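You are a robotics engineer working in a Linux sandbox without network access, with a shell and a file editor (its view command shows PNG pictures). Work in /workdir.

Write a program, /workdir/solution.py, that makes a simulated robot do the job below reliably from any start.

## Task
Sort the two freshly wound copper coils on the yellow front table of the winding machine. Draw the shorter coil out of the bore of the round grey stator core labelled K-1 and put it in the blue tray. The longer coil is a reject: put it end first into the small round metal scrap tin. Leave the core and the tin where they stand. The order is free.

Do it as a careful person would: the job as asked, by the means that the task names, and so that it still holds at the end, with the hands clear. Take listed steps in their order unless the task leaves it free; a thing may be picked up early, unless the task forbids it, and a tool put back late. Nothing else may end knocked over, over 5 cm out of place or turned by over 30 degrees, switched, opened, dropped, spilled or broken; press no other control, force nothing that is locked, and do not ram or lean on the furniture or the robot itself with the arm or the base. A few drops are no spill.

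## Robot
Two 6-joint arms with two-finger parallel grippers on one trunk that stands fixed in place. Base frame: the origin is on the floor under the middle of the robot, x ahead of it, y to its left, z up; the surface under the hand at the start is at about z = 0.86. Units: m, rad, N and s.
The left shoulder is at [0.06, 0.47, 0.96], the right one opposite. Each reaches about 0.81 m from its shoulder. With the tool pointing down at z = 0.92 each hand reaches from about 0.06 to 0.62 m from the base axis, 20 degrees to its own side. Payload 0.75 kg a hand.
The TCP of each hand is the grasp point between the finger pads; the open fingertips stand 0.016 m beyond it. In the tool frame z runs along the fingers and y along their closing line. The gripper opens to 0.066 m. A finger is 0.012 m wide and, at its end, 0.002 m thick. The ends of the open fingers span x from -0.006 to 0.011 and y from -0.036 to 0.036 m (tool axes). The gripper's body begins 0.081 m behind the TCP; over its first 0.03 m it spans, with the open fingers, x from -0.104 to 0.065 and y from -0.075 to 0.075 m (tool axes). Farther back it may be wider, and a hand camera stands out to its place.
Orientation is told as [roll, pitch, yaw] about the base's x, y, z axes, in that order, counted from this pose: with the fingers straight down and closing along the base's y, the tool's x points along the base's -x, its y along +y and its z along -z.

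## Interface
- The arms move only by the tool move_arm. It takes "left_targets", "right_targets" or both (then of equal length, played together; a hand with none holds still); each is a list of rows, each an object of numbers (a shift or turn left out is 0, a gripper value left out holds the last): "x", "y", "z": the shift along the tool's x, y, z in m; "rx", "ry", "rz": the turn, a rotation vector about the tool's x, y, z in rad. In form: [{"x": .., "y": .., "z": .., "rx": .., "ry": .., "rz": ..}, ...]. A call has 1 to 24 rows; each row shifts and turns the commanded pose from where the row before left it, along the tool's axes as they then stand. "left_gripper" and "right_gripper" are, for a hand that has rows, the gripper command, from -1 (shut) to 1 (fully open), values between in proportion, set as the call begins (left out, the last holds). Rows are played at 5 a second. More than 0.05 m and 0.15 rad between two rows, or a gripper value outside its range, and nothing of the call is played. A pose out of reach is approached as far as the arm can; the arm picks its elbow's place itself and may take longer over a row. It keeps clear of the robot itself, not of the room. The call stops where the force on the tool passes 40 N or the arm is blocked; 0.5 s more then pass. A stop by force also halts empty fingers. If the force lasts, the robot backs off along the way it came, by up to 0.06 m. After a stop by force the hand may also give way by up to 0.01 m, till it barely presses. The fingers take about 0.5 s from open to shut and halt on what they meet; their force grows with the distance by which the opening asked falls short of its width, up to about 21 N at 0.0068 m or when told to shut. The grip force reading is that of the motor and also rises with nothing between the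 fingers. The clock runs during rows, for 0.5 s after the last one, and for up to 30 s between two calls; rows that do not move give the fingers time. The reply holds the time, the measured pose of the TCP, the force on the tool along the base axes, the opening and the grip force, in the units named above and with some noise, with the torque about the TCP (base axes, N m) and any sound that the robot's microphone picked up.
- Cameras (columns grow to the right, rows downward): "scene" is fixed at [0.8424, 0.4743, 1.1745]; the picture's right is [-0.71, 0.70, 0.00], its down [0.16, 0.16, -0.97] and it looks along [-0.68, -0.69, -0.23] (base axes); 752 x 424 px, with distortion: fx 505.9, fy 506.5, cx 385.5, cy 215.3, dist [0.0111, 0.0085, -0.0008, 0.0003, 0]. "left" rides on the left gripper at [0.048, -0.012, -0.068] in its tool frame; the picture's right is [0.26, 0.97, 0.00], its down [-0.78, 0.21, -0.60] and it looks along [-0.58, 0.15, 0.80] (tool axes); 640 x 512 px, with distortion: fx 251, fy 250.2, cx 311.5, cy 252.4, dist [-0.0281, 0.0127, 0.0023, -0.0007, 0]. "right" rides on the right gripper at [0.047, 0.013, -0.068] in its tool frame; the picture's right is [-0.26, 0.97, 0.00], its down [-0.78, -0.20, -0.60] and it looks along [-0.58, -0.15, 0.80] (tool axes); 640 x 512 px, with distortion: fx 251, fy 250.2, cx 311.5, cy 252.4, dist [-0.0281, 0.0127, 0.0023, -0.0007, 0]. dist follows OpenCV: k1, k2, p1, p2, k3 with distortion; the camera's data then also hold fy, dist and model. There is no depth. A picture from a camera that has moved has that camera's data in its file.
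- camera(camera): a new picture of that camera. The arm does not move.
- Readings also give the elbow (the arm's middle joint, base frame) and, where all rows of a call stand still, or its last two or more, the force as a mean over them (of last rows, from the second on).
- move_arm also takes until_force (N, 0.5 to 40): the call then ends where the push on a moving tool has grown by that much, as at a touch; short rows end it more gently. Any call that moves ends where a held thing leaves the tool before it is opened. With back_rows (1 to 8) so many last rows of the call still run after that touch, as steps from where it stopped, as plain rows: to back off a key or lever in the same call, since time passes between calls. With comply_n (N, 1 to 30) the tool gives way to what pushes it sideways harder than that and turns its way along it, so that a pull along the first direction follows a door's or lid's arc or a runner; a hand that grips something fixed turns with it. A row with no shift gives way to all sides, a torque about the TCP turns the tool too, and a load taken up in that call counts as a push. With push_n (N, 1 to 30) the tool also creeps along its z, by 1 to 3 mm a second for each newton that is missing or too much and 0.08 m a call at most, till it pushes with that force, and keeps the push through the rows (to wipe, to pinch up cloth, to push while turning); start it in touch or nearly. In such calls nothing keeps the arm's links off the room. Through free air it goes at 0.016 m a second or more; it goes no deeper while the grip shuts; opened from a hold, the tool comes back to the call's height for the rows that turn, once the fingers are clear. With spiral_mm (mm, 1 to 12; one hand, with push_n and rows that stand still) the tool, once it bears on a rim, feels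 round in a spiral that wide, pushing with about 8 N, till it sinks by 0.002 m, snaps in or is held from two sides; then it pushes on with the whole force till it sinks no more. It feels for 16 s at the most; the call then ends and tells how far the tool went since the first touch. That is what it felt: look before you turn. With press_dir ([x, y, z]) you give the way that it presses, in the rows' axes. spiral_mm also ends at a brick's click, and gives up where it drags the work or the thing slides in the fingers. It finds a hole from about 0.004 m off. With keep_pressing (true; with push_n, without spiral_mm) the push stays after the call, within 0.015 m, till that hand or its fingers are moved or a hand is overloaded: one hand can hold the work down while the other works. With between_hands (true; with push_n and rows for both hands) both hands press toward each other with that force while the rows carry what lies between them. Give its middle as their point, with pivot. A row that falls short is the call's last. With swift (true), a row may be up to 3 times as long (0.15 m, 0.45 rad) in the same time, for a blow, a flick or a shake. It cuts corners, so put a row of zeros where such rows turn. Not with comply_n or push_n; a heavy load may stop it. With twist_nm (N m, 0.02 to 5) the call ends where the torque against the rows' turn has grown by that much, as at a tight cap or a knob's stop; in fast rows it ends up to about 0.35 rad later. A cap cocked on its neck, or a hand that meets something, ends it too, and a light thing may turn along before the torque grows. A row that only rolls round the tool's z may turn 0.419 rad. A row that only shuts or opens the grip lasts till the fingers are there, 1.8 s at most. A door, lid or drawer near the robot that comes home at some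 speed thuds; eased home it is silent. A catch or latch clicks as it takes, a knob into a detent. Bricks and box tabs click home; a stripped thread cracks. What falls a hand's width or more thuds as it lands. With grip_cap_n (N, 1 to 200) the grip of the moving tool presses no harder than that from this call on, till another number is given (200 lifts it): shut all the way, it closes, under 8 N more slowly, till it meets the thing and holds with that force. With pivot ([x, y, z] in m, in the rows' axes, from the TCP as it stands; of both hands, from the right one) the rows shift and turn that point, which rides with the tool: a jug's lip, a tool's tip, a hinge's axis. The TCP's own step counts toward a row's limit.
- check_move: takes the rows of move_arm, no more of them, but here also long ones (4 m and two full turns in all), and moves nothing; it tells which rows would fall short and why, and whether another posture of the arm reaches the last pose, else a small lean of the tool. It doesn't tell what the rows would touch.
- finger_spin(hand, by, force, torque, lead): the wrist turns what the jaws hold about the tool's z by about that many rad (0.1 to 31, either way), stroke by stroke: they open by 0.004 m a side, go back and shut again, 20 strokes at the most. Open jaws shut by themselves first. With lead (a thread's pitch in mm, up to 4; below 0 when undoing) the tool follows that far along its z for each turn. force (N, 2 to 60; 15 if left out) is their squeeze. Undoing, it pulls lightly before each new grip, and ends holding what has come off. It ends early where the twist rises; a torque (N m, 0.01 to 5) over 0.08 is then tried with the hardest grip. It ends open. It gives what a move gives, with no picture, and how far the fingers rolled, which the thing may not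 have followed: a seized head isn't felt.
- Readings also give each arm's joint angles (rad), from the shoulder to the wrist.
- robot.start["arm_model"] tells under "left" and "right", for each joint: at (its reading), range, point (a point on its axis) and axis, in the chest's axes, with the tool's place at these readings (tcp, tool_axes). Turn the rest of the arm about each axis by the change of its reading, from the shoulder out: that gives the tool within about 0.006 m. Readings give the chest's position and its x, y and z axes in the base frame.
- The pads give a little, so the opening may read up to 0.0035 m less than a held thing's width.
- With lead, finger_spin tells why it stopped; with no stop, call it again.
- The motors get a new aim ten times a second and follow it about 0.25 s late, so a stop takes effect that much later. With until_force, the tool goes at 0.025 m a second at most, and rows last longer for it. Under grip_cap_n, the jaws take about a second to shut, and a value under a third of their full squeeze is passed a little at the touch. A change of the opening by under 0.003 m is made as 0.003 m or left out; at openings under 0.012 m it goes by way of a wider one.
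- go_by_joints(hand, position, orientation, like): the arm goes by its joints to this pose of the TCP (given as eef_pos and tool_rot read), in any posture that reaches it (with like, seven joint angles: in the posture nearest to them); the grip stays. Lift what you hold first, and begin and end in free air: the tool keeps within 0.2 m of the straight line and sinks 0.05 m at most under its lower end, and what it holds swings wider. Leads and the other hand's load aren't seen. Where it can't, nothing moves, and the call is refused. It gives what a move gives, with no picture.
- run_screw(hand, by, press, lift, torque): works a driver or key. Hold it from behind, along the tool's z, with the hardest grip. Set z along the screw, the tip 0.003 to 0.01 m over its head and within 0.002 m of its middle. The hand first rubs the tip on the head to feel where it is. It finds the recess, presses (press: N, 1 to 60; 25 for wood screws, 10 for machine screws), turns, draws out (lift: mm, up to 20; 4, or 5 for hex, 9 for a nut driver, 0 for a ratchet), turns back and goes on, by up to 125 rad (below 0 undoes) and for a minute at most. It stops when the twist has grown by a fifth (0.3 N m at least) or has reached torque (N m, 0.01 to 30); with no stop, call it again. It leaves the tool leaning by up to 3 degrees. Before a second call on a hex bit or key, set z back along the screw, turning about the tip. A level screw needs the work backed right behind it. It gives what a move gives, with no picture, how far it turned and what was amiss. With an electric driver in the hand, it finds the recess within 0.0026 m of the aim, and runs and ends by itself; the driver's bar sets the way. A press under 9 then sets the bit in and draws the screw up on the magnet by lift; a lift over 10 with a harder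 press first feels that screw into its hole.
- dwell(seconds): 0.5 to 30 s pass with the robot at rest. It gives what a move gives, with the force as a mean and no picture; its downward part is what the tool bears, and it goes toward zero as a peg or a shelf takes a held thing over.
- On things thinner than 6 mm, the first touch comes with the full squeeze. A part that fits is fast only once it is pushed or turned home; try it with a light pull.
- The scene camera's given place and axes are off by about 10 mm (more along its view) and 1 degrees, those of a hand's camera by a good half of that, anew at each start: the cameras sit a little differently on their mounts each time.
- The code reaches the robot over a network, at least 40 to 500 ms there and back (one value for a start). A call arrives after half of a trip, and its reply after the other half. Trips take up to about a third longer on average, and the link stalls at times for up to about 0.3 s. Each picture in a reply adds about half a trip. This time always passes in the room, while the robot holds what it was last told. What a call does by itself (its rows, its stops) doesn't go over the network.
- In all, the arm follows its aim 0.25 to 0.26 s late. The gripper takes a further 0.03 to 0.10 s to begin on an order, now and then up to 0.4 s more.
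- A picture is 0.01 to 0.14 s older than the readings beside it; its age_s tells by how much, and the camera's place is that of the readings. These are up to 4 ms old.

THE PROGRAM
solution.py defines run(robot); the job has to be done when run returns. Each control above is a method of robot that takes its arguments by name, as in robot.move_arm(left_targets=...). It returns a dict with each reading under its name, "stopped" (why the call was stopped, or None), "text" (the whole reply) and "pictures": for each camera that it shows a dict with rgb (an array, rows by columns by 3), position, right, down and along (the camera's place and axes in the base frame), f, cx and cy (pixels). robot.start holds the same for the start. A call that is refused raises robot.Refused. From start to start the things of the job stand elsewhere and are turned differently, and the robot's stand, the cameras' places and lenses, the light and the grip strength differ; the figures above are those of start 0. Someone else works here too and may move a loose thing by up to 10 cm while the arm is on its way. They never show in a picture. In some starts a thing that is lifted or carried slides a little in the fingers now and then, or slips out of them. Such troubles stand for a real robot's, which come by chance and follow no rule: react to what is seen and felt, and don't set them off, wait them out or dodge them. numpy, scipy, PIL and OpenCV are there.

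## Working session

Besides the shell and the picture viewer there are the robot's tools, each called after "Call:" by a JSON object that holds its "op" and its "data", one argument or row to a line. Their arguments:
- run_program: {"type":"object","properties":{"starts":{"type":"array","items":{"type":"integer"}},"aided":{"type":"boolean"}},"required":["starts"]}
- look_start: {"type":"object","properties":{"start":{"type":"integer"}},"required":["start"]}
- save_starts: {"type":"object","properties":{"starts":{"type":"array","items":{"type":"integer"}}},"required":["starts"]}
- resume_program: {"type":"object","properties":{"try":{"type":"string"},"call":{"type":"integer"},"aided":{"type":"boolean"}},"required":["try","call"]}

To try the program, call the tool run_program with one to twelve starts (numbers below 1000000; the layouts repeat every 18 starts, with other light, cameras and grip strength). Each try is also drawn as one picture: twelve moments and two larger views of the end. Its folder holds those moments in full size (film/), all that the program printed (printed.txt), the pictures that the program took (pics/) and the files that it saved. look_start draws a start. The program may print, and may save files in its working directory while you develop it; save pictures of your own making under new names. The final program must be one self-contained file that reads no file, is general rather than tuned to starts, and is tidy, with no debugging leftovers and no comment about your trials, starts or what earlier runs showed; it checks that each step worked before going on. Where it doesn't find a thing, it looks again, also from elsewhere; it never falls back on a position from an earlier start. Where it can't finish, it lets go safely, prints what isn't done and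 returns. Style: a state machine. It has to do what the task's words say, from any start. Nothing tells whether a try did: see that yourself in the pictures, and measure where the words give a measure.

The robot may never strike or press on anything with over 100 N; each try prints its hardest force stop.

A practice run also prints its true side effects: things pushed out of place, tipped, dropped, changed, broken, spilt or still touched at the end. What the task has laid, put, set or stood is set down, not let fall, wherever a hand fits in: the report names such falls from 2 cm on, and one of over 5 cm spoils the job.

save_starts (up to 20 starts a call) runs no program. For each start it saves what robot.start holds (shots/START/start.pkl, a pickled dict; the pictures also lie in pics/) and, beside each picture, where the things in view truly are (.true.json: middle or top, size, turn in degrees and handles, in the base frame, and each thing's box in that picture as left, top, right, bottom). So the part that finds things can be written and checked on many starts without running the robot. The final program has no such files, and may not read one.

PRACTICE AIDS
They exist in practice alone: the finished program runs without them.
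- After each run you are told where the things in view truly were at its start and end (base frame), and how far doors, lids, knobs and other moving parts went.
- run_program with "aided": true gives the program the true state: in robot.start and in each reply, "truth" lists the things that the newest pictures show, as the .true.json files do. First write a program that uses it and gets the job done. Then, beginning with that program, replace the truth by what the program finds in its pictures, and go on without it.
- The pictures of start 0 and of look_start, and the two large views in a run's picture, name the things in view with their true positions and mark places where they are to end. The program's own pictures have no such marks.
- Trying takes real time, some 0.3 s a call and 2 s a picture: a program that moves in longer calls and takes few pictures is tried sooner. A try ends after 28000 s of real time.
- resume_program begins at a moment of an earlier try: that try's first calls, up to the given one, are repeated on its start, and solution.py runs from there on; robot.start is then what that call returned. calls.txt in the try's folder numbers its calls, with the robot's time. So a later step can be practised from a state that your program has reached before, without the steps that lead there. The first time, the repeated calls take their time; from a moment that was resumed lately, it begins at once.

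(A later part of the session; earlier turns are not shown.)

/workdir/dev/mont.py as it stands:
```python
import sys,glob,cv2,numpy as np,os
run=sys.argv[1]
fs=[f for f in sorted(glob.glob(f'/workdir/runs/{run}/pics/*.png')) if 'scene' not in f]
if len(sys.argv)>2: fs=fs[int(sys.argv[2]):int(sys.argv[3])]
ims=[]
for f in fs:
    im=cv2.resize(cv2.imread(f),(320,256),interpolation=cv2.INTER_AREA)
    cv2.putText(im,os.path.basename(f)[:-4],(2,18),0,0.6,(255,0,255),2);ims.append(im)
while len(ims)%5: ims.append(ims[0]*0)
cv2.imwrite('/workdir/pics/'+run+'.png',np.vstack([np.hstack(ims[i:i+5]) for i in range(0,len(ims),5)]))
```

Call:
{"op": "run_program", "data": {
  "starts": [109,110,111,112,113,114,115,116,117],
  "aided": false
}}

```text
start 109: the program ran to its end; ended at 148 s after 54 calls; force stops 0; side effects: none; picture: runs/015_start109/film.png
truly, at the start (base frame, m): short copper coil middle [0.367, 0.07, 0.892], turned -90.0 degrees; coil tray top [0.52, 0.1, 0.863], turned -92.0 degrees; tall copper coil middle [0.39, -0.179, 0.876], turned -90.0 degrees; scrap tin middle [0.524, -0.098, 0.887], turned -151.0 degrees; bare stator core middle [0.37, 0.07, 0.88], turned -90.0 degrees; start button middle [0.562, -0.335, 0.925], slid to -0.0 (shut 0.0, open 0.005); coil tray middle [0.52, 0.1, 0.874], turned -90.0 degrees; index button middle [0.562, -0.41, 0.925], slid to -0.0 (shut 0.0, open 0.005); station dial middle [0.622, -0.332, 0.926], turned to 0.0 degrees (shut 0.0, open 150.0); turns dial middle [0.622, -0.407, 0.926], turned to 60.0 degrees (shut 0.0, open 120.0); reset button middle [0.562, -0.485, 0.925], slid to -0.0 (shut 0.0, open 0.005)
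truly, at the end (base frame, m): short copper coil middle [0.52, 0.096, 0.882], turned 2.0 degrees; coil tray top [0.52, 0.1, 0.863], turned -92.0 degrees; tall copper coil middle [0.524, -0.095, 0.898], turned 160.0 degrees; scrap tin middle [0.524, -0.099, 0.887], turned -151.0 degrees; bare stator core middle [0.371, 0.069, 0.88], turned -90.0 degrees; start button middle [0.562, -0.335, 0.925], slid to -0.0 (shut 0.0, open 0.005); index button middle [0.562, -0.41, 0.925], slid to -0.0 (shut 0.0, open 0.005); reset button middle [0.562, -0.485, 0.925], slid to -0.0 (shut 0.0, open 0.005); station dial middle [0.622, -0.332, 0.926], turned to 0.0 degrees (shut 0.0, open 150.0); turns dial middle [0.622, -0.407, 0.926], turned to 60.0 degrees (shut 0.0, open 120.0); coil tray middle [0.52, 0.1, 0.874], turned -90.0 degrees; forms switch middle [0.622, -0.482, 0.926], turned to 0.0 degrees (shut 0.0, open 90.0); sponge middle [0.63, 0.3, 0.876]
truly, parts that move: start button slides from 0 (shut) to 5 (open) mm: -0 at the start, -0 to -0 on the way, -0 at the end; index button slides from 0 (shut) to 5 (open) mm: -0 at the start, -0 to -0 on the way, -0 at the end; station dial turns from 0 (shut) to 150 (open) degrees: 0 at the start, 0 to 0 on the way, 0 at the end; turns dial turns from 0 (shut) to 120 (open) degrees: 60 at the start, 60 to 60 on the way, 60 at the end; reset button slides from 0 (shut) to 5 (open) mm: -0 at the start, -0 to -0 on the way, -0 at the end; air valve turns from 0 (shut) to 90 (open) degrees: 90 at the start, 90 to 90 on the way, 90 at the end; forms switch turns from 0 (shut) to 90 (open) degrees: 0 at the start, 0 to 0 on the way, 0 at the end; clamps switch turns from 0 (shut) to 90 (open) degrees: 0 at the start, 0 to 0 on the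 way, 0 at the end

start 110: the program ran to its end; ended at 139 s after 48 calls; force stops 0; side effects: none; picture: runs/015_start110/film.png
truly, at the start (base frame, m): short copper coil middle [0.367, 0.12, 0.892], turned -90.0 degrees; coil tray top [0.52, 0.15, 0.863], turned -92.0 degrees; tall copper coil middle [0.39, -0.129, 0.876], turned -90.0 degrees; scrap tin middle [0.371, -0.025, 0.887], turned -109.0 degrees; bare stator core middle [0.37, 0.12, 0.88], turned -90.0 degrees; coil tray middle [0.52, 0.15, 0.874], turned -90.0 degrees; start button middle [0.562, -0.285, 0.925], slid to -0.0 (shut 0.0, open 0.005); index button middle [0.562, -0.36, 0.925], slid to -0.0 (shut 0.0, open 0.005); station dial middle [0.622, -0.282, 0.926], turned to 0.0 degrees (shut 0.0, open 150.0)
truly, at the end (base frame, m): short copper coil middle [0.518, 0.144, 0.882], turned 20.0 degrees; coil tray top [0.52, 0.15, 0.863], turned -92.0 degrees; tall copper coil middle [0.371, -0.019, 0.898], turned 175.0 degrees; scrap tin middle [0.371, -0.024, 0.887], turned -109.0 degrees; bare stator core middle [0.37, 0.12, 0.88], turned -90.0 degrees; start button middle [0.562, -0.285, 0.925], slid to -0.0 (shut 0.0, open 0.005); index button middle [0.562, -0.36, 0.925], slid to -0.0 (shut 0.0, open 0.005); reset button middle [0.562, -0.435, 0.925], slid to -0.0 (shut 0.0, open 0.005); coil tray middle [0.52, 0.15, 0.874], turned -90.0 degrees; turns dial middle [0.622, -0.357, 0.926], turned to 60.0 degrees (shut 0.0, open 120.0); station dial middle [0.622, -0.282, 0.926], turned to 0.0 degrees (shut 0.0, open 150.0); emergency stop middle [0.56, -0.565, 0.949], slid to 0.0 (shut 0.0, open 0.009); forms switch middle [0.622, -0.432, 0.926], turned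 to 0.0 degrees (shut 0.0, open 90.0); wire spool middle [0.35, -0.715, 0.91], turned -50.0 degrees; sponge middle [0.63, 0.35, 0.876]
truly, parts that move: start button slides from 0 (shut) to 5 (open) mm: -0 at the start, -0 to -0 on the way, -0 at the end; index button slides from 0 (shut) to 5 (open) mm: -0 at the start, -0 to -0 on the way, -0 at the end; station dial turns from 0 (shut) to 150 (open) degrees: 0 at the start, 0 to 0 on the way, 0 at the end; reset button slides from 0 (shut) to 5 (open) mm: -0 at the start, -0 to -0 on the way, -0 at the end; turns dial turns from 0 (shut) to 120 (open) degrees: 60 at the start, 60 to 60 on the way, 60 at the end; air valve turns from 0 (shut) to 90 (open) degrees: 90 at the start, 90 to 90 on the way, 90 at the end; emergency stop slides from 0 (shut) to 9 (open) mm: 0 at the start, 0 to 0 on the way, 0 at the end; forms switch turns from 0 (shut) to 90 (open) degrees: 0 at the start, 0 to 0 on the way, 0 at the end

start 111: the program ran to its end; ended at 144 s after 48 calls; force stops 0; side effects: none; picture: runs/015_start111/film.png
truly, at the start (base frame, m): short copper coil middle [0.317, 0.07, 0.892], turned -90.0 degrees; coil tray top [0.47, 0.1, 0.863], turned -92.0 degrees; tall copper coil middle [0.34, -0.179, 0.876], turned -90.0 degrees; scrap tin middle [0.341, -0.071, 0.887], turned 119.0 degrees; bare stator core middle [0.32, 0.07, 0.88], turned -90.0 degrees; coil tray middle [0.47, 0.1, 0.874], turned -90.0 degrees; start button middle [0.512, -0.335, 0.925], slid to -0.0 (shut 0.0, open 0.005); station dial middle [0.572, -0.332, 0.926], turned to 0.0 degrees (shut 0.0, open 150.0); index button middle [0.512, -0.41, 0.925], slid to -0.0 (shut 0.0, open 0.005);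 turns dial middle [0.572, -0.407, 0.926], turned to 60.0 degrees (shut 0.0, open 120.0); reset button middle [0.512, -0.485, 0.925], slid to -0.0 (shut 0.0, open 0.005); sponge middle [0.58, 0.3, 0.876]; forms switch middle [0.572, -0.482, 0.926], turned to 0.0 degrees (shut 0.0, open 90.0)
truly, at the end (base frame, m): short copper coil middle [0.469, 0.096, 0.882], turned -1.0 degrees; coil tray top [0.47, 0.1, 0.863], turned -92.0 degrees; tall copper coil middle [0.341, -0.065, 0.898], turned 178.0 degrees; scrap tin middle [0.341, -0.07, 0.887], turned 119.0 degrees; start button middle [0.512, -0.335, 0.925], slid to -0.0 (shut 0.0, open 0.005); index button middle [0.512, -0.41, 0.925], slid to -0.0 (shut 0.0, open 0.005); bare stator core middle [0.32, 0.07, 0.88], turned -90.0 degrees; reset button middle [0.512, -0.485, 0.925], slid to -0.0 (shut 0.0, open 0.005); station dial middle [0.572, -0.332, 0.926], turned to 0.0 degrees (shut 0.0, open 150.0); turns dial middle [0.572, -0.407, 0.926], turned to 60.0 degrees (shut 0.0, open 120.0); coil tray middle [0.47, 0.1, 0.874], turned -90.0 degrees; sponge middle [0.58, 0.3, 0.876]; forms switch middle [0.572, -0.482, 0.926], turned to 0.0 degrees (shut 0.0, open 90.0); emergency stop middle [0.51, -0.615, 0.949], slid to 0.0 (shut 0.0, open 0.009); clamps switch middle [0.572, -0.557, 0.926], turned to 0.0 degrees (shut 0.0, open 90.0)
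truly, parts that move: start button slides from 0 (shut) to 5 (open) mm: -0 at the start, -0 to -0 on the way, -0 at the end; station dial turns from 0 (shut) to 150 (open) degrees: 0 at the start, 0 to 0 on the way, 0 at the end; index button slides from 0 (shut) to 5 (open) mm: -0 at the start, -0 to -0 on the way, -0 at the end; turns dial turns from 0 (shut) to 120 (open) degrees: 60 at the start, 60 to 60 on the way, 60 at the end; reset button slides from 0 (shut) to 5 (open) mm: -0 at the start, -0 to -0 on the way, -0 at the end; forms switch turns from 0 (shut) to 90 (open) degrees: 0 at the start, 0 to 0 on the way, 0 at the end; emergency stop slides from 0 (shut) to 9 (open) mm: 0 at the start, 0 to 0 on the way, 0 at the end; clamps switch turns from 0 (shut) to 90 (open) degrees: 0 at the start, 0 to 0 on the way, 0 at the end

start 112: the program ran to its end; ended at 145 s after 48 calls; force stops 0; side effects: none; picture: runs/015_start112/film.png
truly, at the start (base frame, m): short copper coil middle [0.367, 0.07, 0.892], turned -90.0 degrees; coil tray top [0.52, 0.1, 0.863], turned -92.0 degrees; tall copper coil middle [0.39, -0.179, 0.876], turned -90.0 degrees; scrap tin middle [0.517, -0.117, 0.887], turned 51.0 degrees; bare stator core middle [0.37, 0.07, 0.88], turned -90.0 degrees; coil tray middle [0.52, 0.1, 0.874], turned -90.0 degrees; start button middle [0.562, -0.335, 0.925], slid to -0.0 (shut 0.0, open 0.005); station dial middle [0.622, -0.332, 0.926], turned to 0.0 degrees (shut 0.0, open 150.0); turns dial middle [0.622, -0.407, 0.926], turned to 60.0 degrees (shut 0.0, open 120.0); reset button middle [0.562, -0.485, 0.925], slid to -0.0 (shut 0.0, open 0.005)
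truly, at the end (base frame, m): short copper coil middle [0.522, 0.093, 0.882], turned 21.0 degrees; coil tray top [0.52, 0.1, 0.863], turned -92.0 degrees; tall copper coil middle [0.517, -0.111, 0.898], turned 177.0 degrees; scrap tin middle [0.517, -0.116, 0.887], turned 51.0 degrees; bare stator core middle [0.37, 0.07, 0.88], turned -90.0 degrees; start button middle [0.562, -0.335, 0.925], slid to -0.0 (shut 0.0, open 0.005); coil tray middle [0.52, 0.1, 0.874], turned -90.0 degrees; station dial middle [0.622, -0.332, 0.926], turned to 0.0 degrees (shut 0.0, open 150.0); air valve middle [0.294, -0.44, 0.675], turned to 90.0 degrees (shut 0.0, open 90.0); sponge middle [0.63, 0.3, 0.876]
truly, parts that move: start button slides from 0 (shut) to 5 (open) mm: -0 at the start, -0 to -0 on the way, -0 at the end; station dial turns from 0 (shut) to 150 (open) degrees: 0 at the start, 0 to 0 on the way, 0 at the end; turns dial turns from 0 (shut) to 120 (open) degrees: 60 at the start, 60 to 60 on the way, 60 at the end; reset button slides from 0 (shut) to 5 (open) mm: -0 at the start, -0 to -0 on the way, -0 at the end; forms switch turns from 0 (shut) to 90 (open) degrees: 0 at the start, 0 to 0 on the way, 0 at the end; air valve turns from 0 (shut) to 90 (open) degrees: 90 at the start, 90 to 90 on the way, 90 at the end

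start 113: the program ran to its end; ended at 229 s after 74 calls; force stops 0; side effects: none; picture: runs/015_start113/film.png
truly, at the start (base frame, m): short copper coil middle [0.317, 0.07, 0.892], turned -90.0 degrees; coil tray top [0.47, 0.1, 0.863], turned -92.0 degrees; tall copper coil middle [0.34, -0.179, 0.876], turned -90.0 degrees; scrap tin middle [0.259, -0.064, 0.887], turned -5.0 degrees; bare stator core middle [0.32, 0.07, 0.88], turned -90.0 degrees; coil tray middle [0.47, 0.1, 0.874], turned -90.0 degrees; start button middle [0.512, -0.335, 0.925], slid to -0.0 (shut 0.0, open 0.005); station dial middle [0.572, -0.332, 0.926], turned to 0.0 degrees (shut 0.0, open 150.0); index button middle [0.512, -0.41, 0.925], slid to -0.0 (shut 0.0, open 0.005); sponge middle [0.58, 0.3, 0.876]
truly, at the end (base frame, m): short copper coil middle [0.464, 0.095, 0.882], turned -20.0 degrees; coil tray top [0.47, 0.1, 0.863], turned -92.0 degrees; tall copper coil middle [0.26, -0.06, 0.898], turned 179.0 degrees; scrap tin middle [0.259, -0.065, 0.887], turned -5.0 degrees; start button middle [0.512, -0.335, 0.925], slid to -0.0 (shut 0.0, open 0.005); index button middle [0.512, -0.41, 0.925], slid to -0.0 (shut 0.0, open 0.005); bare stator core middle [0.32, 0.07, 0.88], turned -90.0 degrees; reset button middle [0.512, -0.485, 0.925], slid to -0.0 (shut 0.0, open 0.005); station dial middle [0.572, -0.332, 0.926], turned to 0.0 degrees (shut 0.0, open 150.0); turns dial middle [0.572, -0.407, 0.926], turned to 60.0 degrees (shut 0.0, open 120.0); coil tray middle [0.47, 0.1, 0.874], turned -90.0 degrees; sponge middle [0.58, 0.3, 0.876]; forms switch middle [0.572, -0.482, 0.926], turned to 0.0 degrees (shut 0.0, open 90.0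); emergency stop middle [0.51, -0.615, 0.949], slid to 0.0 (shut 0.0, open 0.009); clamps switch middle [0.572, -0.557, 0.926], turned to 0.0 degrees (shut 0.0, open 90.0)
truly, parts that move: start button slides from 0 (shut) to 5 (open) mm: -0 at the start, -0 to -0 on the way, -0 at the end; station dial turns from 0 (shut) to 150 (open) degrees: 0 at the start, 0 to 0 on the way, 0 at the end; index button slides from 0 (shut) to 5 (open) mm: -0 at the start, -0 to -0 on the way, -0 at the end; reset button slides from 0 (shut) to 5 (open) mm: -0 at the start, -0 to -0 on the way, -0 at the end; turns dial turns from 0 (shut) to 120 (open) degrees: 60 at the start, 60 to 60 on the way, 60 at the end; forms switch turns from 0 (shut) to 90 (open) degrees: 0 at the start, 0 to 0 on the way, 0 at the end; emergency stop slides from 0 (shut) to 9 (open) mm: 0 at the start, 0 to 0 on the way, 0 at the end; clamps switch turns from 0 (shut) to 90 (open) degrees: 0 at the start, 0 to 0 on the way, 0 at the end
lift: stopped in row 6 (right hand): the held thing left the tool; the commanded pose is now the measured one
lift: stopped in row 7 (right hand): the held thing left the tool; the commanded pose is now the measured one

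start 114: the program ran to its end; ended at 151 s after 52 calls; force stops 0; side effects: none; picture: runs/015_start114/film.png
truly, at the start (base frame, m): short copper coil middle [0.417, 0.12, 0.892], turned -90.0 degrees; coil tray top [0.572, 0.17, 0.863], turned -91.0 degrees; tall copper coil middle [0.44, -0.129, 0.876], turned -90.0 degrees; scrap tin middle [0.424, -0.007, 0.887], turned -94.0 degrees; bare stator core middle [0.42, 0.12, 0.88], turned -90.0 degrees; coil tray middle [0.572, 0.17, 0.874], turned -89.0 degrees; start button middle [0.612, -0.285, 0.925], slid to -0.0 (shut 0.0, open 0.005)
truly, at the end (base frame, m): short copper coil middle [0.572, 0.163, 0.882], turned 20.0 degrees; coil tray top [0.572, 0.17, 0.863], turned -91.0 degrees; tall copper coil middle [0.426, -0.002, 0.899], turned 178.0 degrees; scrap tin middle [0.424, -0.007, 0.887], turned -94.0 degrees; bare stator core middle [0.42, 0.12, 0.88], turned -90.0 degrees; air valve middle [0.344, -0.39, 0.675], turned to 90.0 degrees (shut 0.0, open 90.0); coil tray middle [0.572, 0.17, 0.874], turned -89.0 degrees
truly, parts that move: start button slides from 0 (shut) to 5 (open) mm: -0 at the start, -0 to -0 on the way, -0 at the end; index button slides from 0 (shut) to 5 (open) mm: -0 at the start, -0 to -0 on the way, -0 at the end; air valve turns from 0 (shut) to 90 (open) degrees: 90 at the start, 90 to 90 on the way, 90 at the end; station dial turns from 0 (shut) to 150 (open) degrees: 0 at the start, 0 to 0 on the way, 0 at the end; turns dial turns from 0 (shut) to 120 (open) degrees: 60 at the start, 60 to 60 on the way, 60 at the end; forms switch turns from 0 (shut) to 90 (open) degrees: 0 at the start, 0 to 0 on the way, 0 at the end

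start 115: the program ran to its end; ended at 153 s after 54 calls; force stops 0; side effects: none; picture: runs/015_start115/film.png
truly, at the start (base frame, m): short copper coil middle [0.417, 0.02, 0.892], turned -90.0 degrees; coil tray top [0.566, 0.077, 0.863], turned -91.0 degrees; tall copper coil middle [0.44, -0.229, 0.876], turned -90.0 degrees; scrap tin middle [0.539, -0.149, 0.887], turned -93.0 degrees; bare stator core middle [0.42, 0.02, 0.88], turned -90.0 degrees; coil tray middle [0.566, 0.077, 0.874], turned -89.0 degrees; start button middle [0.612, -0.385, 0.925], slid to -0.0 (shut 0.0, open 0.005)
truly, at the end (base frame, m): short copper coil middle [0.566, 0.071, 0.882], turned 21.0 degrees; coil tray top [0.566, 0.077, 0.863], turned -91.0 degrees; tall copper coil middle [0.54, -0.145, 0.898], turned -176.0 degrees; scrap tin middle [0.54, -0.149, 0.887], turned -93.0 degrees; bare stator core middle [0.42, 0.019, 0.88], turned -90.0 degrees; start button middle [0.612, -0.385, 0.925], slid to -0.0 (shut 0.0, open 0.005); index button middle [0.612, -0.46, 0.925], slid to -0.0 (shut 0.0, open 0.005)
truly, parts that move: start button slides from 0 (shut) to 5 (open) mm: -0 at the start, -0 to -0 on the way, -0 at the end; index button slides from 0 (shut) to 5 (open) mm: -0 at the start, -0 to -0 on the way, -0 at the end; station dial turns from 0 (shut) to 150 (open) degrees: 0 at the start, 0 to 0 on the way, 0 at the end; turns dial turns from 0 (shut) to 120 (open) degrees: 60 at the start, 60 to 60 on the way, 60 at the end; reset button slides from 0 (shut) to 5 (open) mm: -0 at the start, -0 to -0 on the way, -0 at the end; forms switch turns from 0 (shut) to 90 (open) degrees: 0 at the start, 0 to 0 on the way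, 0 at the end; clamps switch turns from 0 (shut) to 90 (open) degrees: 0 at the start, 0 to 0 on the way, 0 at the end

start 116: the program ran to its end; ended at 213 s after 78 calls; force stops 0; side effects: none; picture: runs/015_start116/film.png
truly, at the start (base frame, m): short copper coil middle [0.417, 0.07, 0.892], turned -90.0 degrees; coil tray top [0.572, 0.067, 0.863], turned 98.0 degrees; tall copper coil middle [0.44, -0.179, 0.876], turned -90.0 degrees; scrap tin middle [0.556, -0.11, 0.887], turned -82.0 degrees; bare stator core middle [0.42, 0.07, 0.88], turned -90.0 degrees; coil tray middle [0.572, 0.067, 0.874], turned 100.0 degrees; start button middle [0.612, -0.335, 0.925], slid to -0.0 (shut 0.0, open 0.005)
truly, at the end (base frame, m): short copper coil middle [0.573, 0.061, 0.882], turned 20.0 degrees; coil tray top [0.572, 0.067, 0.863], turned 98.0 degrees; tall copper coil middle [0.557, -0.106, 0.898], turned -180.0 degrees; scrap tin middle [0.556, -0.111, 0.887], turned -81.0 degrees; bare stator core middle [0.42, 0.069, 0.88], turned -90.0 degrees; start button middle [0.612, -0.335, 0.925], slid to -0.0 (shut 0.0, open 0.005); index button middle [0.612, -0.41, 0.925], slid to -0.0 (shut 0.0, open 0.005); reset button middle [0.612, -0.485, 0.925], slid to -0.0 (shut 0.0, open 0.005); air valve middle [0.344, -0.44, 0.675], turned to 90.0 degrees (shut 0.0, open 90.0)
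truly, parts that move: start button slides from 0 (shut) to 5 (open) mm: -0 at the start, -0 to -0 on the way, -0 at the end; index button slides from 0 (shut) to 5 (open) mm: -0 at the start, -0 to -0 on the way, -0 at the end; reset button slides from 0 (shut) to 5 (open) mm: -0 at the start, -0 to -0 on the way, -0 at the end; air valve turns from 0 (shut) to 90 (open) degrees: 90 at the start, 90 to 90 on the way, 90 at the end; station dial turns from 0 (shut) to 150 (open) degrees: 0 at the start, 0 to 0 on the way, 0 at the end; turns dial turns from 0 (shut) to 120 (open) degrees: 60 at the start, 60 to 60 on the way, 60 at the end; forms switch turns from 0 (shut) to 90 (open) degrees: 0 at the start, 0 to 0 on the way, 0 at the end
lift: stopped in row 9 (left hand): the held thing left the tool; the commanded pose is now the measured one
lift: stopped in row 7 (left hand): the held thing left the tool; the commanded pose is now the measured one

start 117: the program ran to its end; ended at 161 s after 53 calls; force stops 0; side effects: none; picture: runs/015_start117/film.png
truly, at the start (base frame, m): short copper coil middle [0.367, 0.07, 0.892], turned -90.0 degrees; coil tray top [0.517, 0.163, 0.863], turned 90.0 degrees; tall copper coil middle [0.39, -0.179, 0.876], turned -90.0 degrees; scrap tin middle [0.494, -0.005, 0.887], turned 103.0 degrees; bare stator core middle [0.37, 0.07, 0.88], turned -90.0 degrees; coil tray middle [0.517, 0.163, 0.874], turned 92.0 degrees; sponge middle [0.63, 0.3, 0.876]; start button middle [0.562, -0.335, 0.925], slid to -0.0 (shut 0.0, open 0.005)
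truly, at the end (base frame, m): short copper coil middle [0.52, 0.158, 0.882], turned 21.0 degrees; coil tray top [0.517, 0.163, 0.863], turned 90.0 degrees; tall copper coil middle [0.489, -0.003, 0.898], turned -108.0 degrees; scrap tin middle [0.494, -0.005, 0.887], turned 104.0 degrees; bare stator core middle [0.37, 0.07, 0.88], turned -90.0 degrees; start button middle [0.562, -0.335, 0.925], slid to -0.0 (shut 0.0, open 0.005); index button middle [0.562, -0.41, 0.925], slid to -0.0 (shut 0.0, open 0.005); coil tray middle [0.517, 0.163, 0.874], turned 92.0 degrees; reset button middle [0.562, -0.485, 0.925], slid to -0.0 (shut 0.0, open 0.005); station dial middle [0.622, -0.332, 0.926], turned to 0.0 degrees (shut 0.0, open 150.0); turns dial middle [0.622, -0.407, 0.926], turned to 60.0 degrees (shut 0.0, open 120.0); air valve middle [0.294, -0.44, 0.675], turned to 90.0 degrees (shut 0.0, open 90.0); forms switch middle [0.622, -0.482, 0.926], turned to 0.0 degrees (shut 0.0, open 90.0); sponge middle [0.63, 0.3, 0.876]
truly, parts that move: start button slides from 0 (shut) to 5 (open) mm: -0 at the start, -0 to -0 on the way, -0 at the end; index button slides from 0 (shut) to 5 (open) mm: -0 at the start, -0 to -0 on the way, -0 at the end; station dial turns from 0 (shut) to 150 (open) degrees: 0 at the start, 0 to 0 on the way, 0 at the end; reset button slides from 0 (shut) to 5 (open) mm: -0 at the start, -0 to -0 on the way, -0 at the end; turns dial turns from 0 (shut) to 120 (open) degrees: 60 at the start, 60 to 60 on the way, 60 at the end; air valve turns from 0 (shut) to 90 (open) degrees: 90 at the start, 90 to 90 on the way, 90 at the end; forms switch turns from 0 (shut) to 90 (open) degrees: 0 at the start, 0 to 0 on the way, 0 at the end
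```

```bash
cd /workdir && python - <<'E'
import glob,cv2,numpy as np
ims=[]
for run in sorted(glob.glob('runs/01[45]_start*')):
    f=sorted(glob.glob(run+'/pics/*_right.png'))[-1]
    im=cv2.resize(cv2.imread(f),(320,256),interpolation=cv2.INTER_AREA)
    cv2.putText(im,run[9:],(2,250),0,0.6,(255,0,255),2);ims.append(im)
cv2.imwrite('pics/ends_hand.png',np.vstack([np.hstack(ims[i:i+6]) for i in range(0,18,6)]))
ims=[]
for run in sorted(glob.glob('runs/01[45]_start*')):
    f=sorted(glob.glob(run+'/film/*.png'))[-1]
    im=cv2.resize(cv2.imread(f),(480,270),interpolation=cv2.INTER_AREA)
    cv2.putText(im,run[9:],(2,262),0,0.6,(255,0,255),2);ims.append(im)
ims+= [ims[0]*0]*2
cv2.imwrite('pics/ends_scene.png',np.vstack([np.hstack(ims[i:i+4]) for i in range(0,20,4)]))
E
python dev/mont.py 015_start113 8 40; python dev/mont.py 015_start116 0 25; grep -H . runs/01[45]_start*/printed.txt | cut -c1-140; md5sum solution.py; cmp solution.py dev/final.py && echo same
```

```text
runs/014_start106/printed.txt:lift: stopped in row 6 (right hand): the held thing left the tool; the commanded pose is now the measured one
runs/015_start113/printed.txt:lift: stopped in row 6 (right hand): the held thing left the tool; the commanded pose is now the measured one
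runs/015_start113/printed.txt:lift: stopped in row 7 (right hand): the held thing left the tool; the commanded pose is now the measured one
runs/015_start116/printed.txt:lift: stopped in row 9 (left hand): the held thing left the tool; the commanded pose is now the measured one
runs/015_start116/printed.txt:lift: stopped in row 7 (left hand): the held thing left the tool; the commanded pose is now the measured one
7034fd2899577ba6faadd0e98c454089  solution.py
same
```

View /workdir/pics/ends_scene.png

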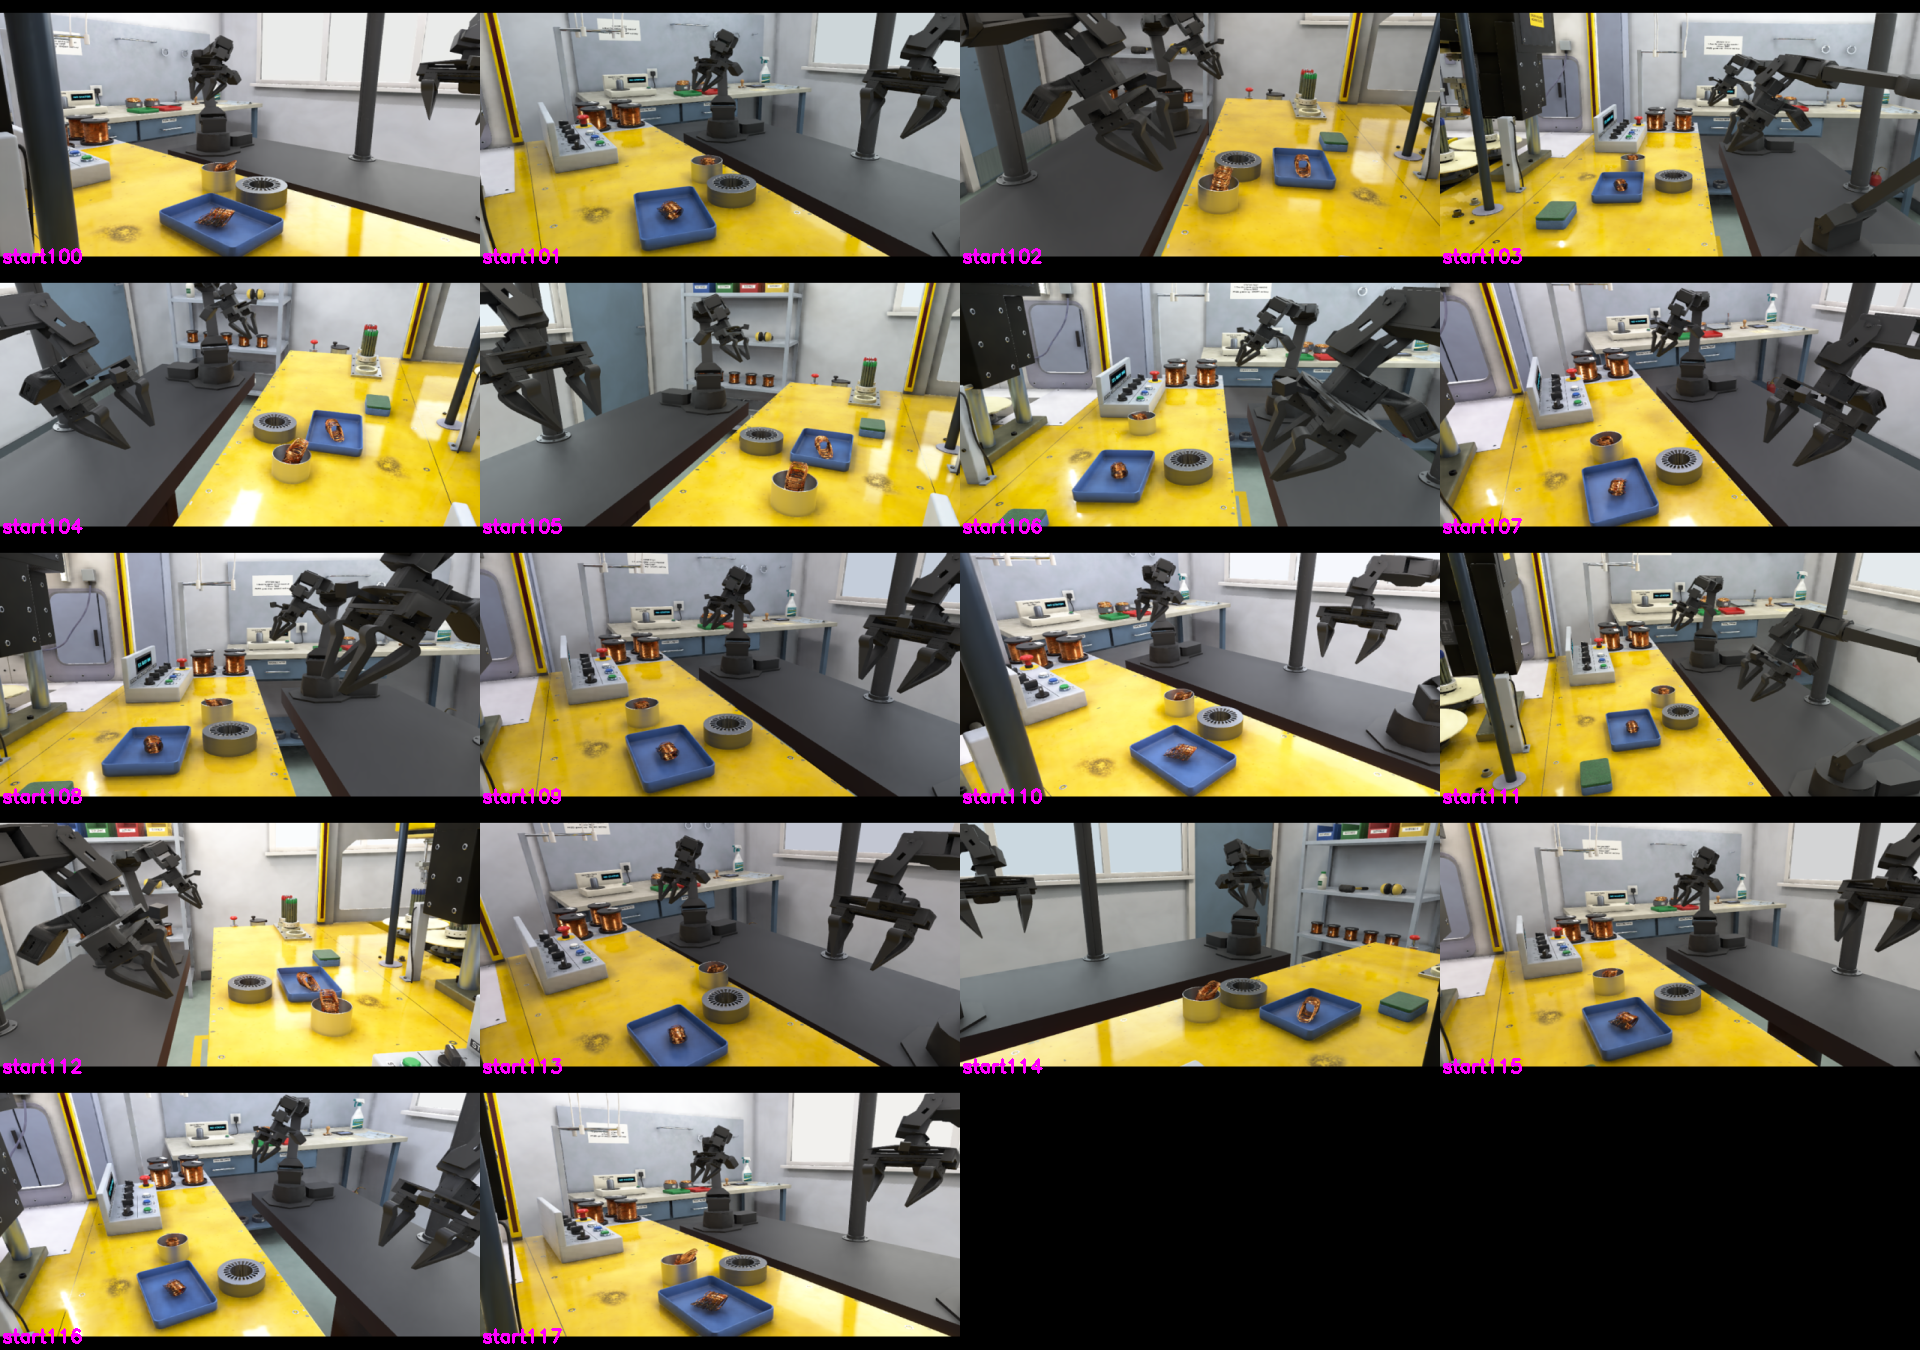

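View /workdir/pics/015_start113.png

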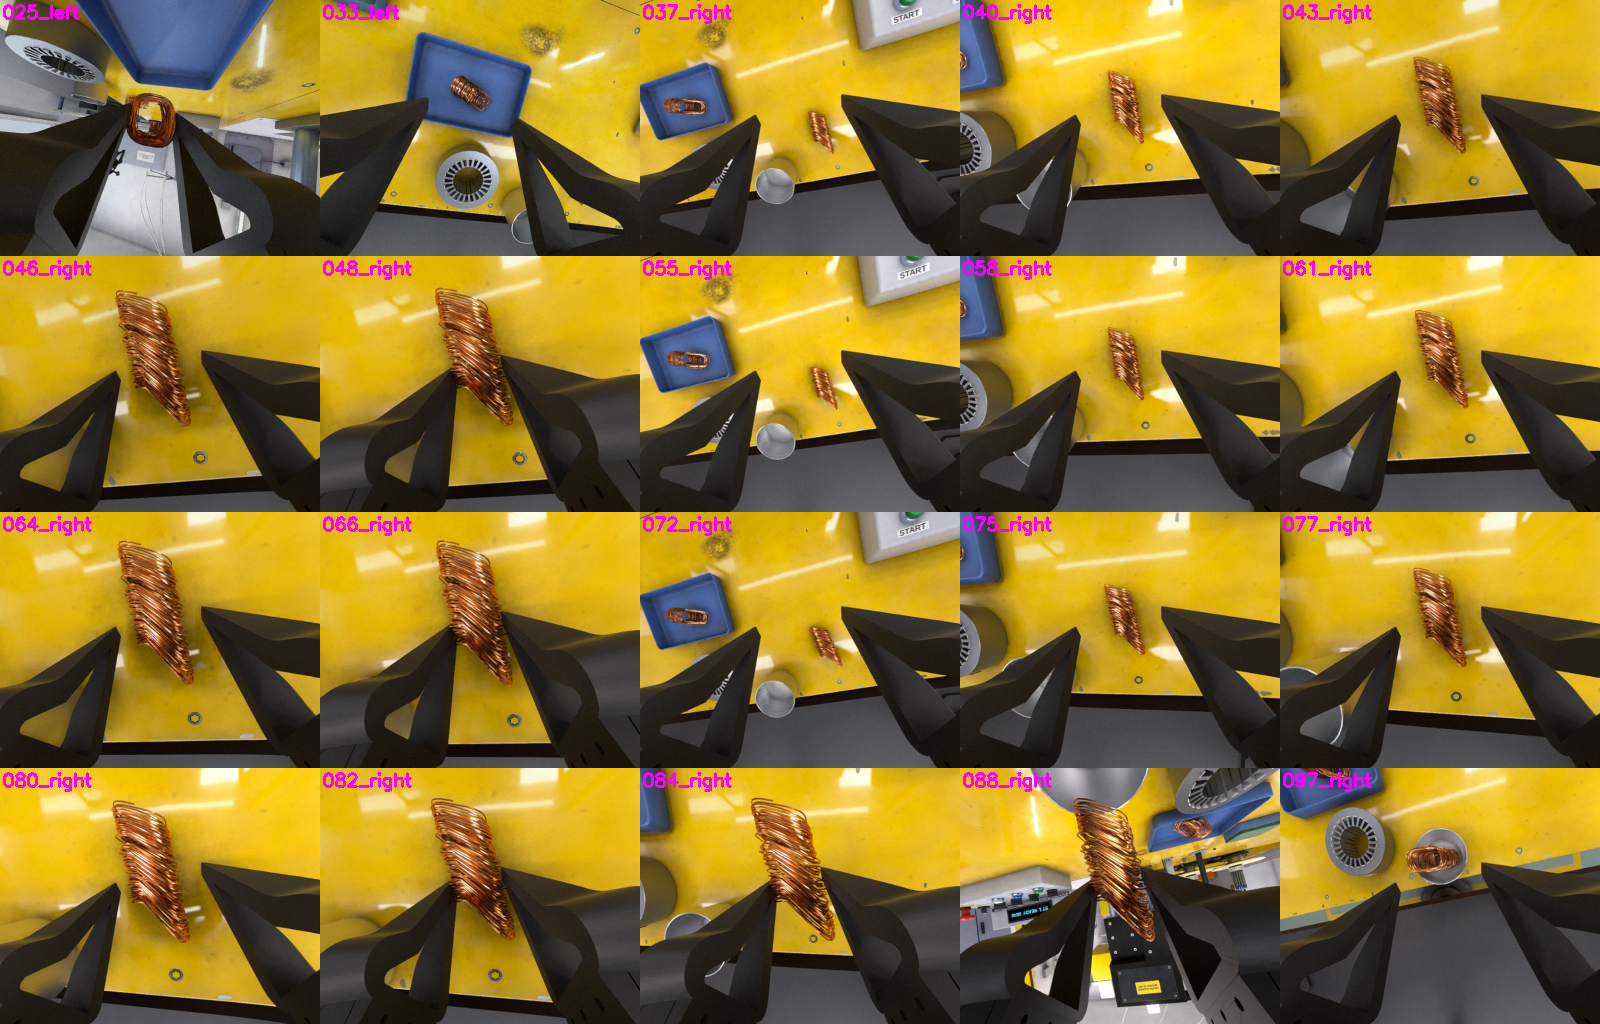

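View /workdir/pics/015_start116.png

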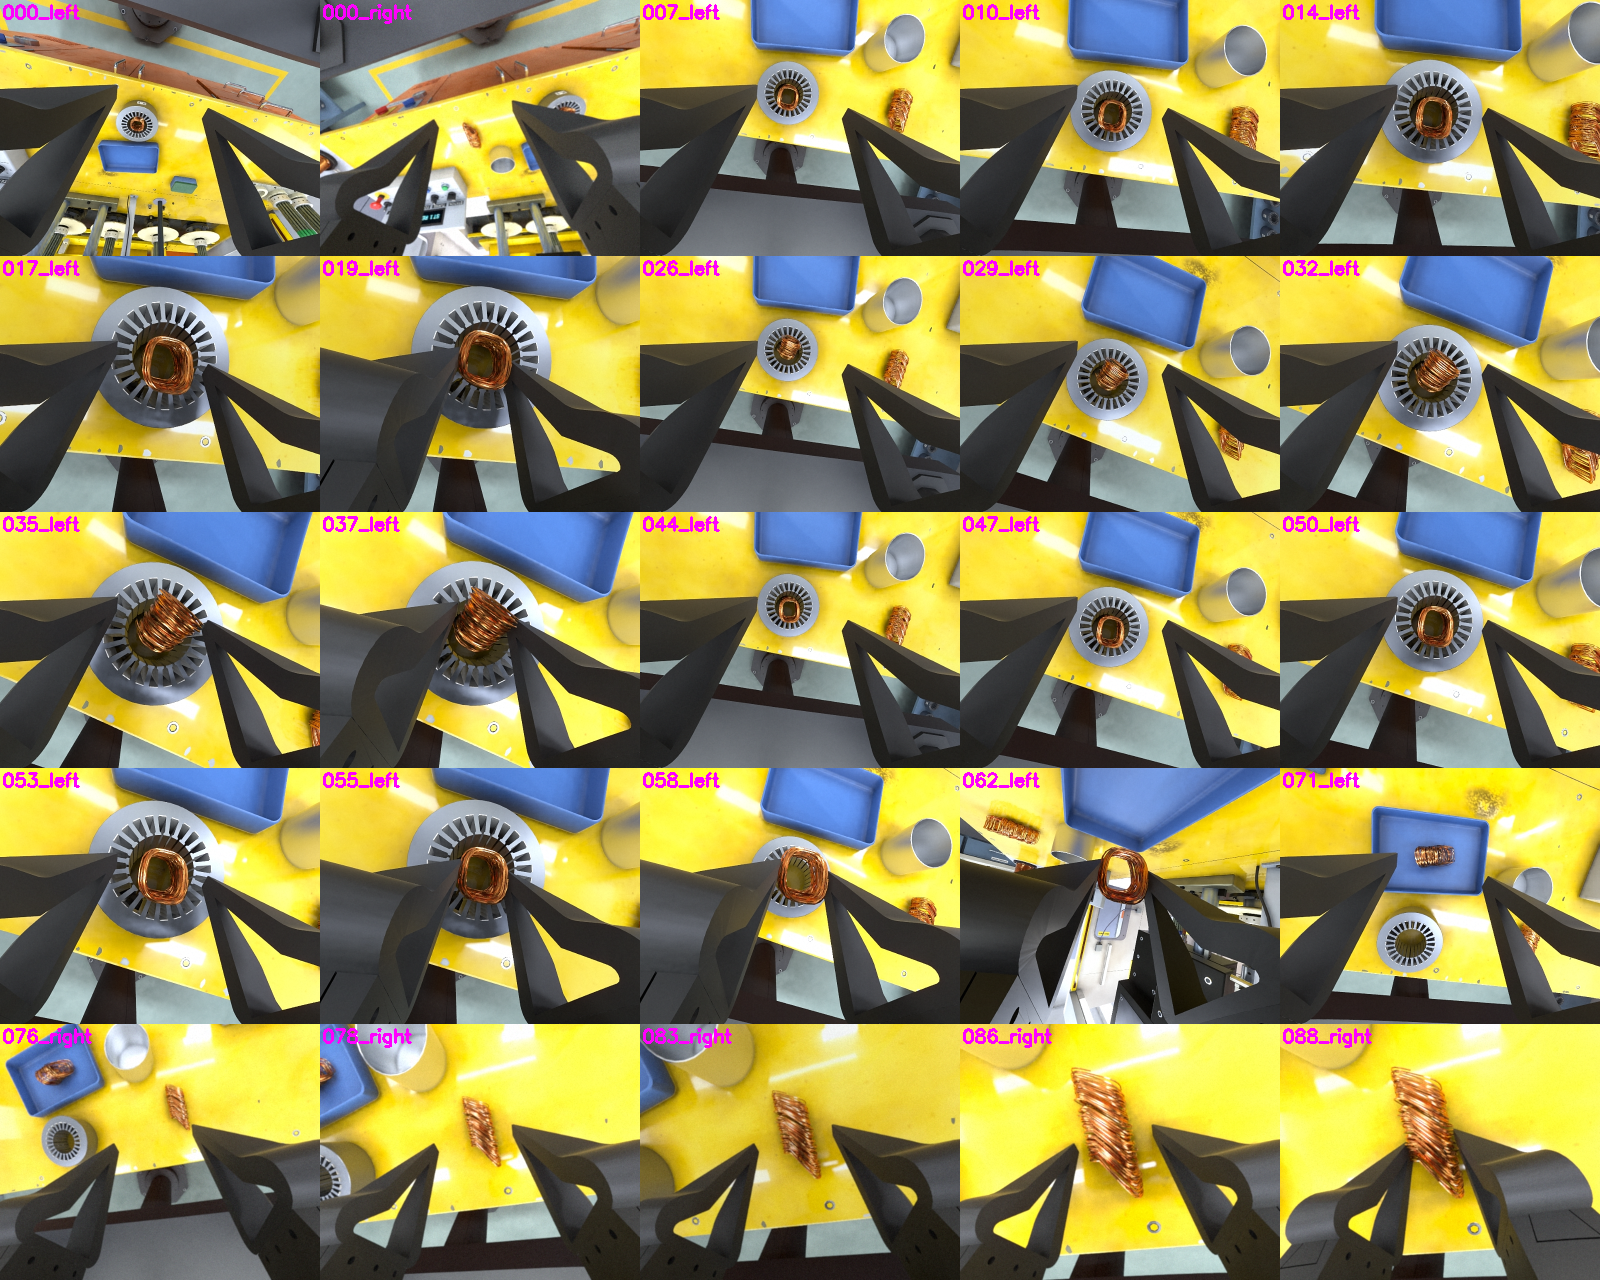

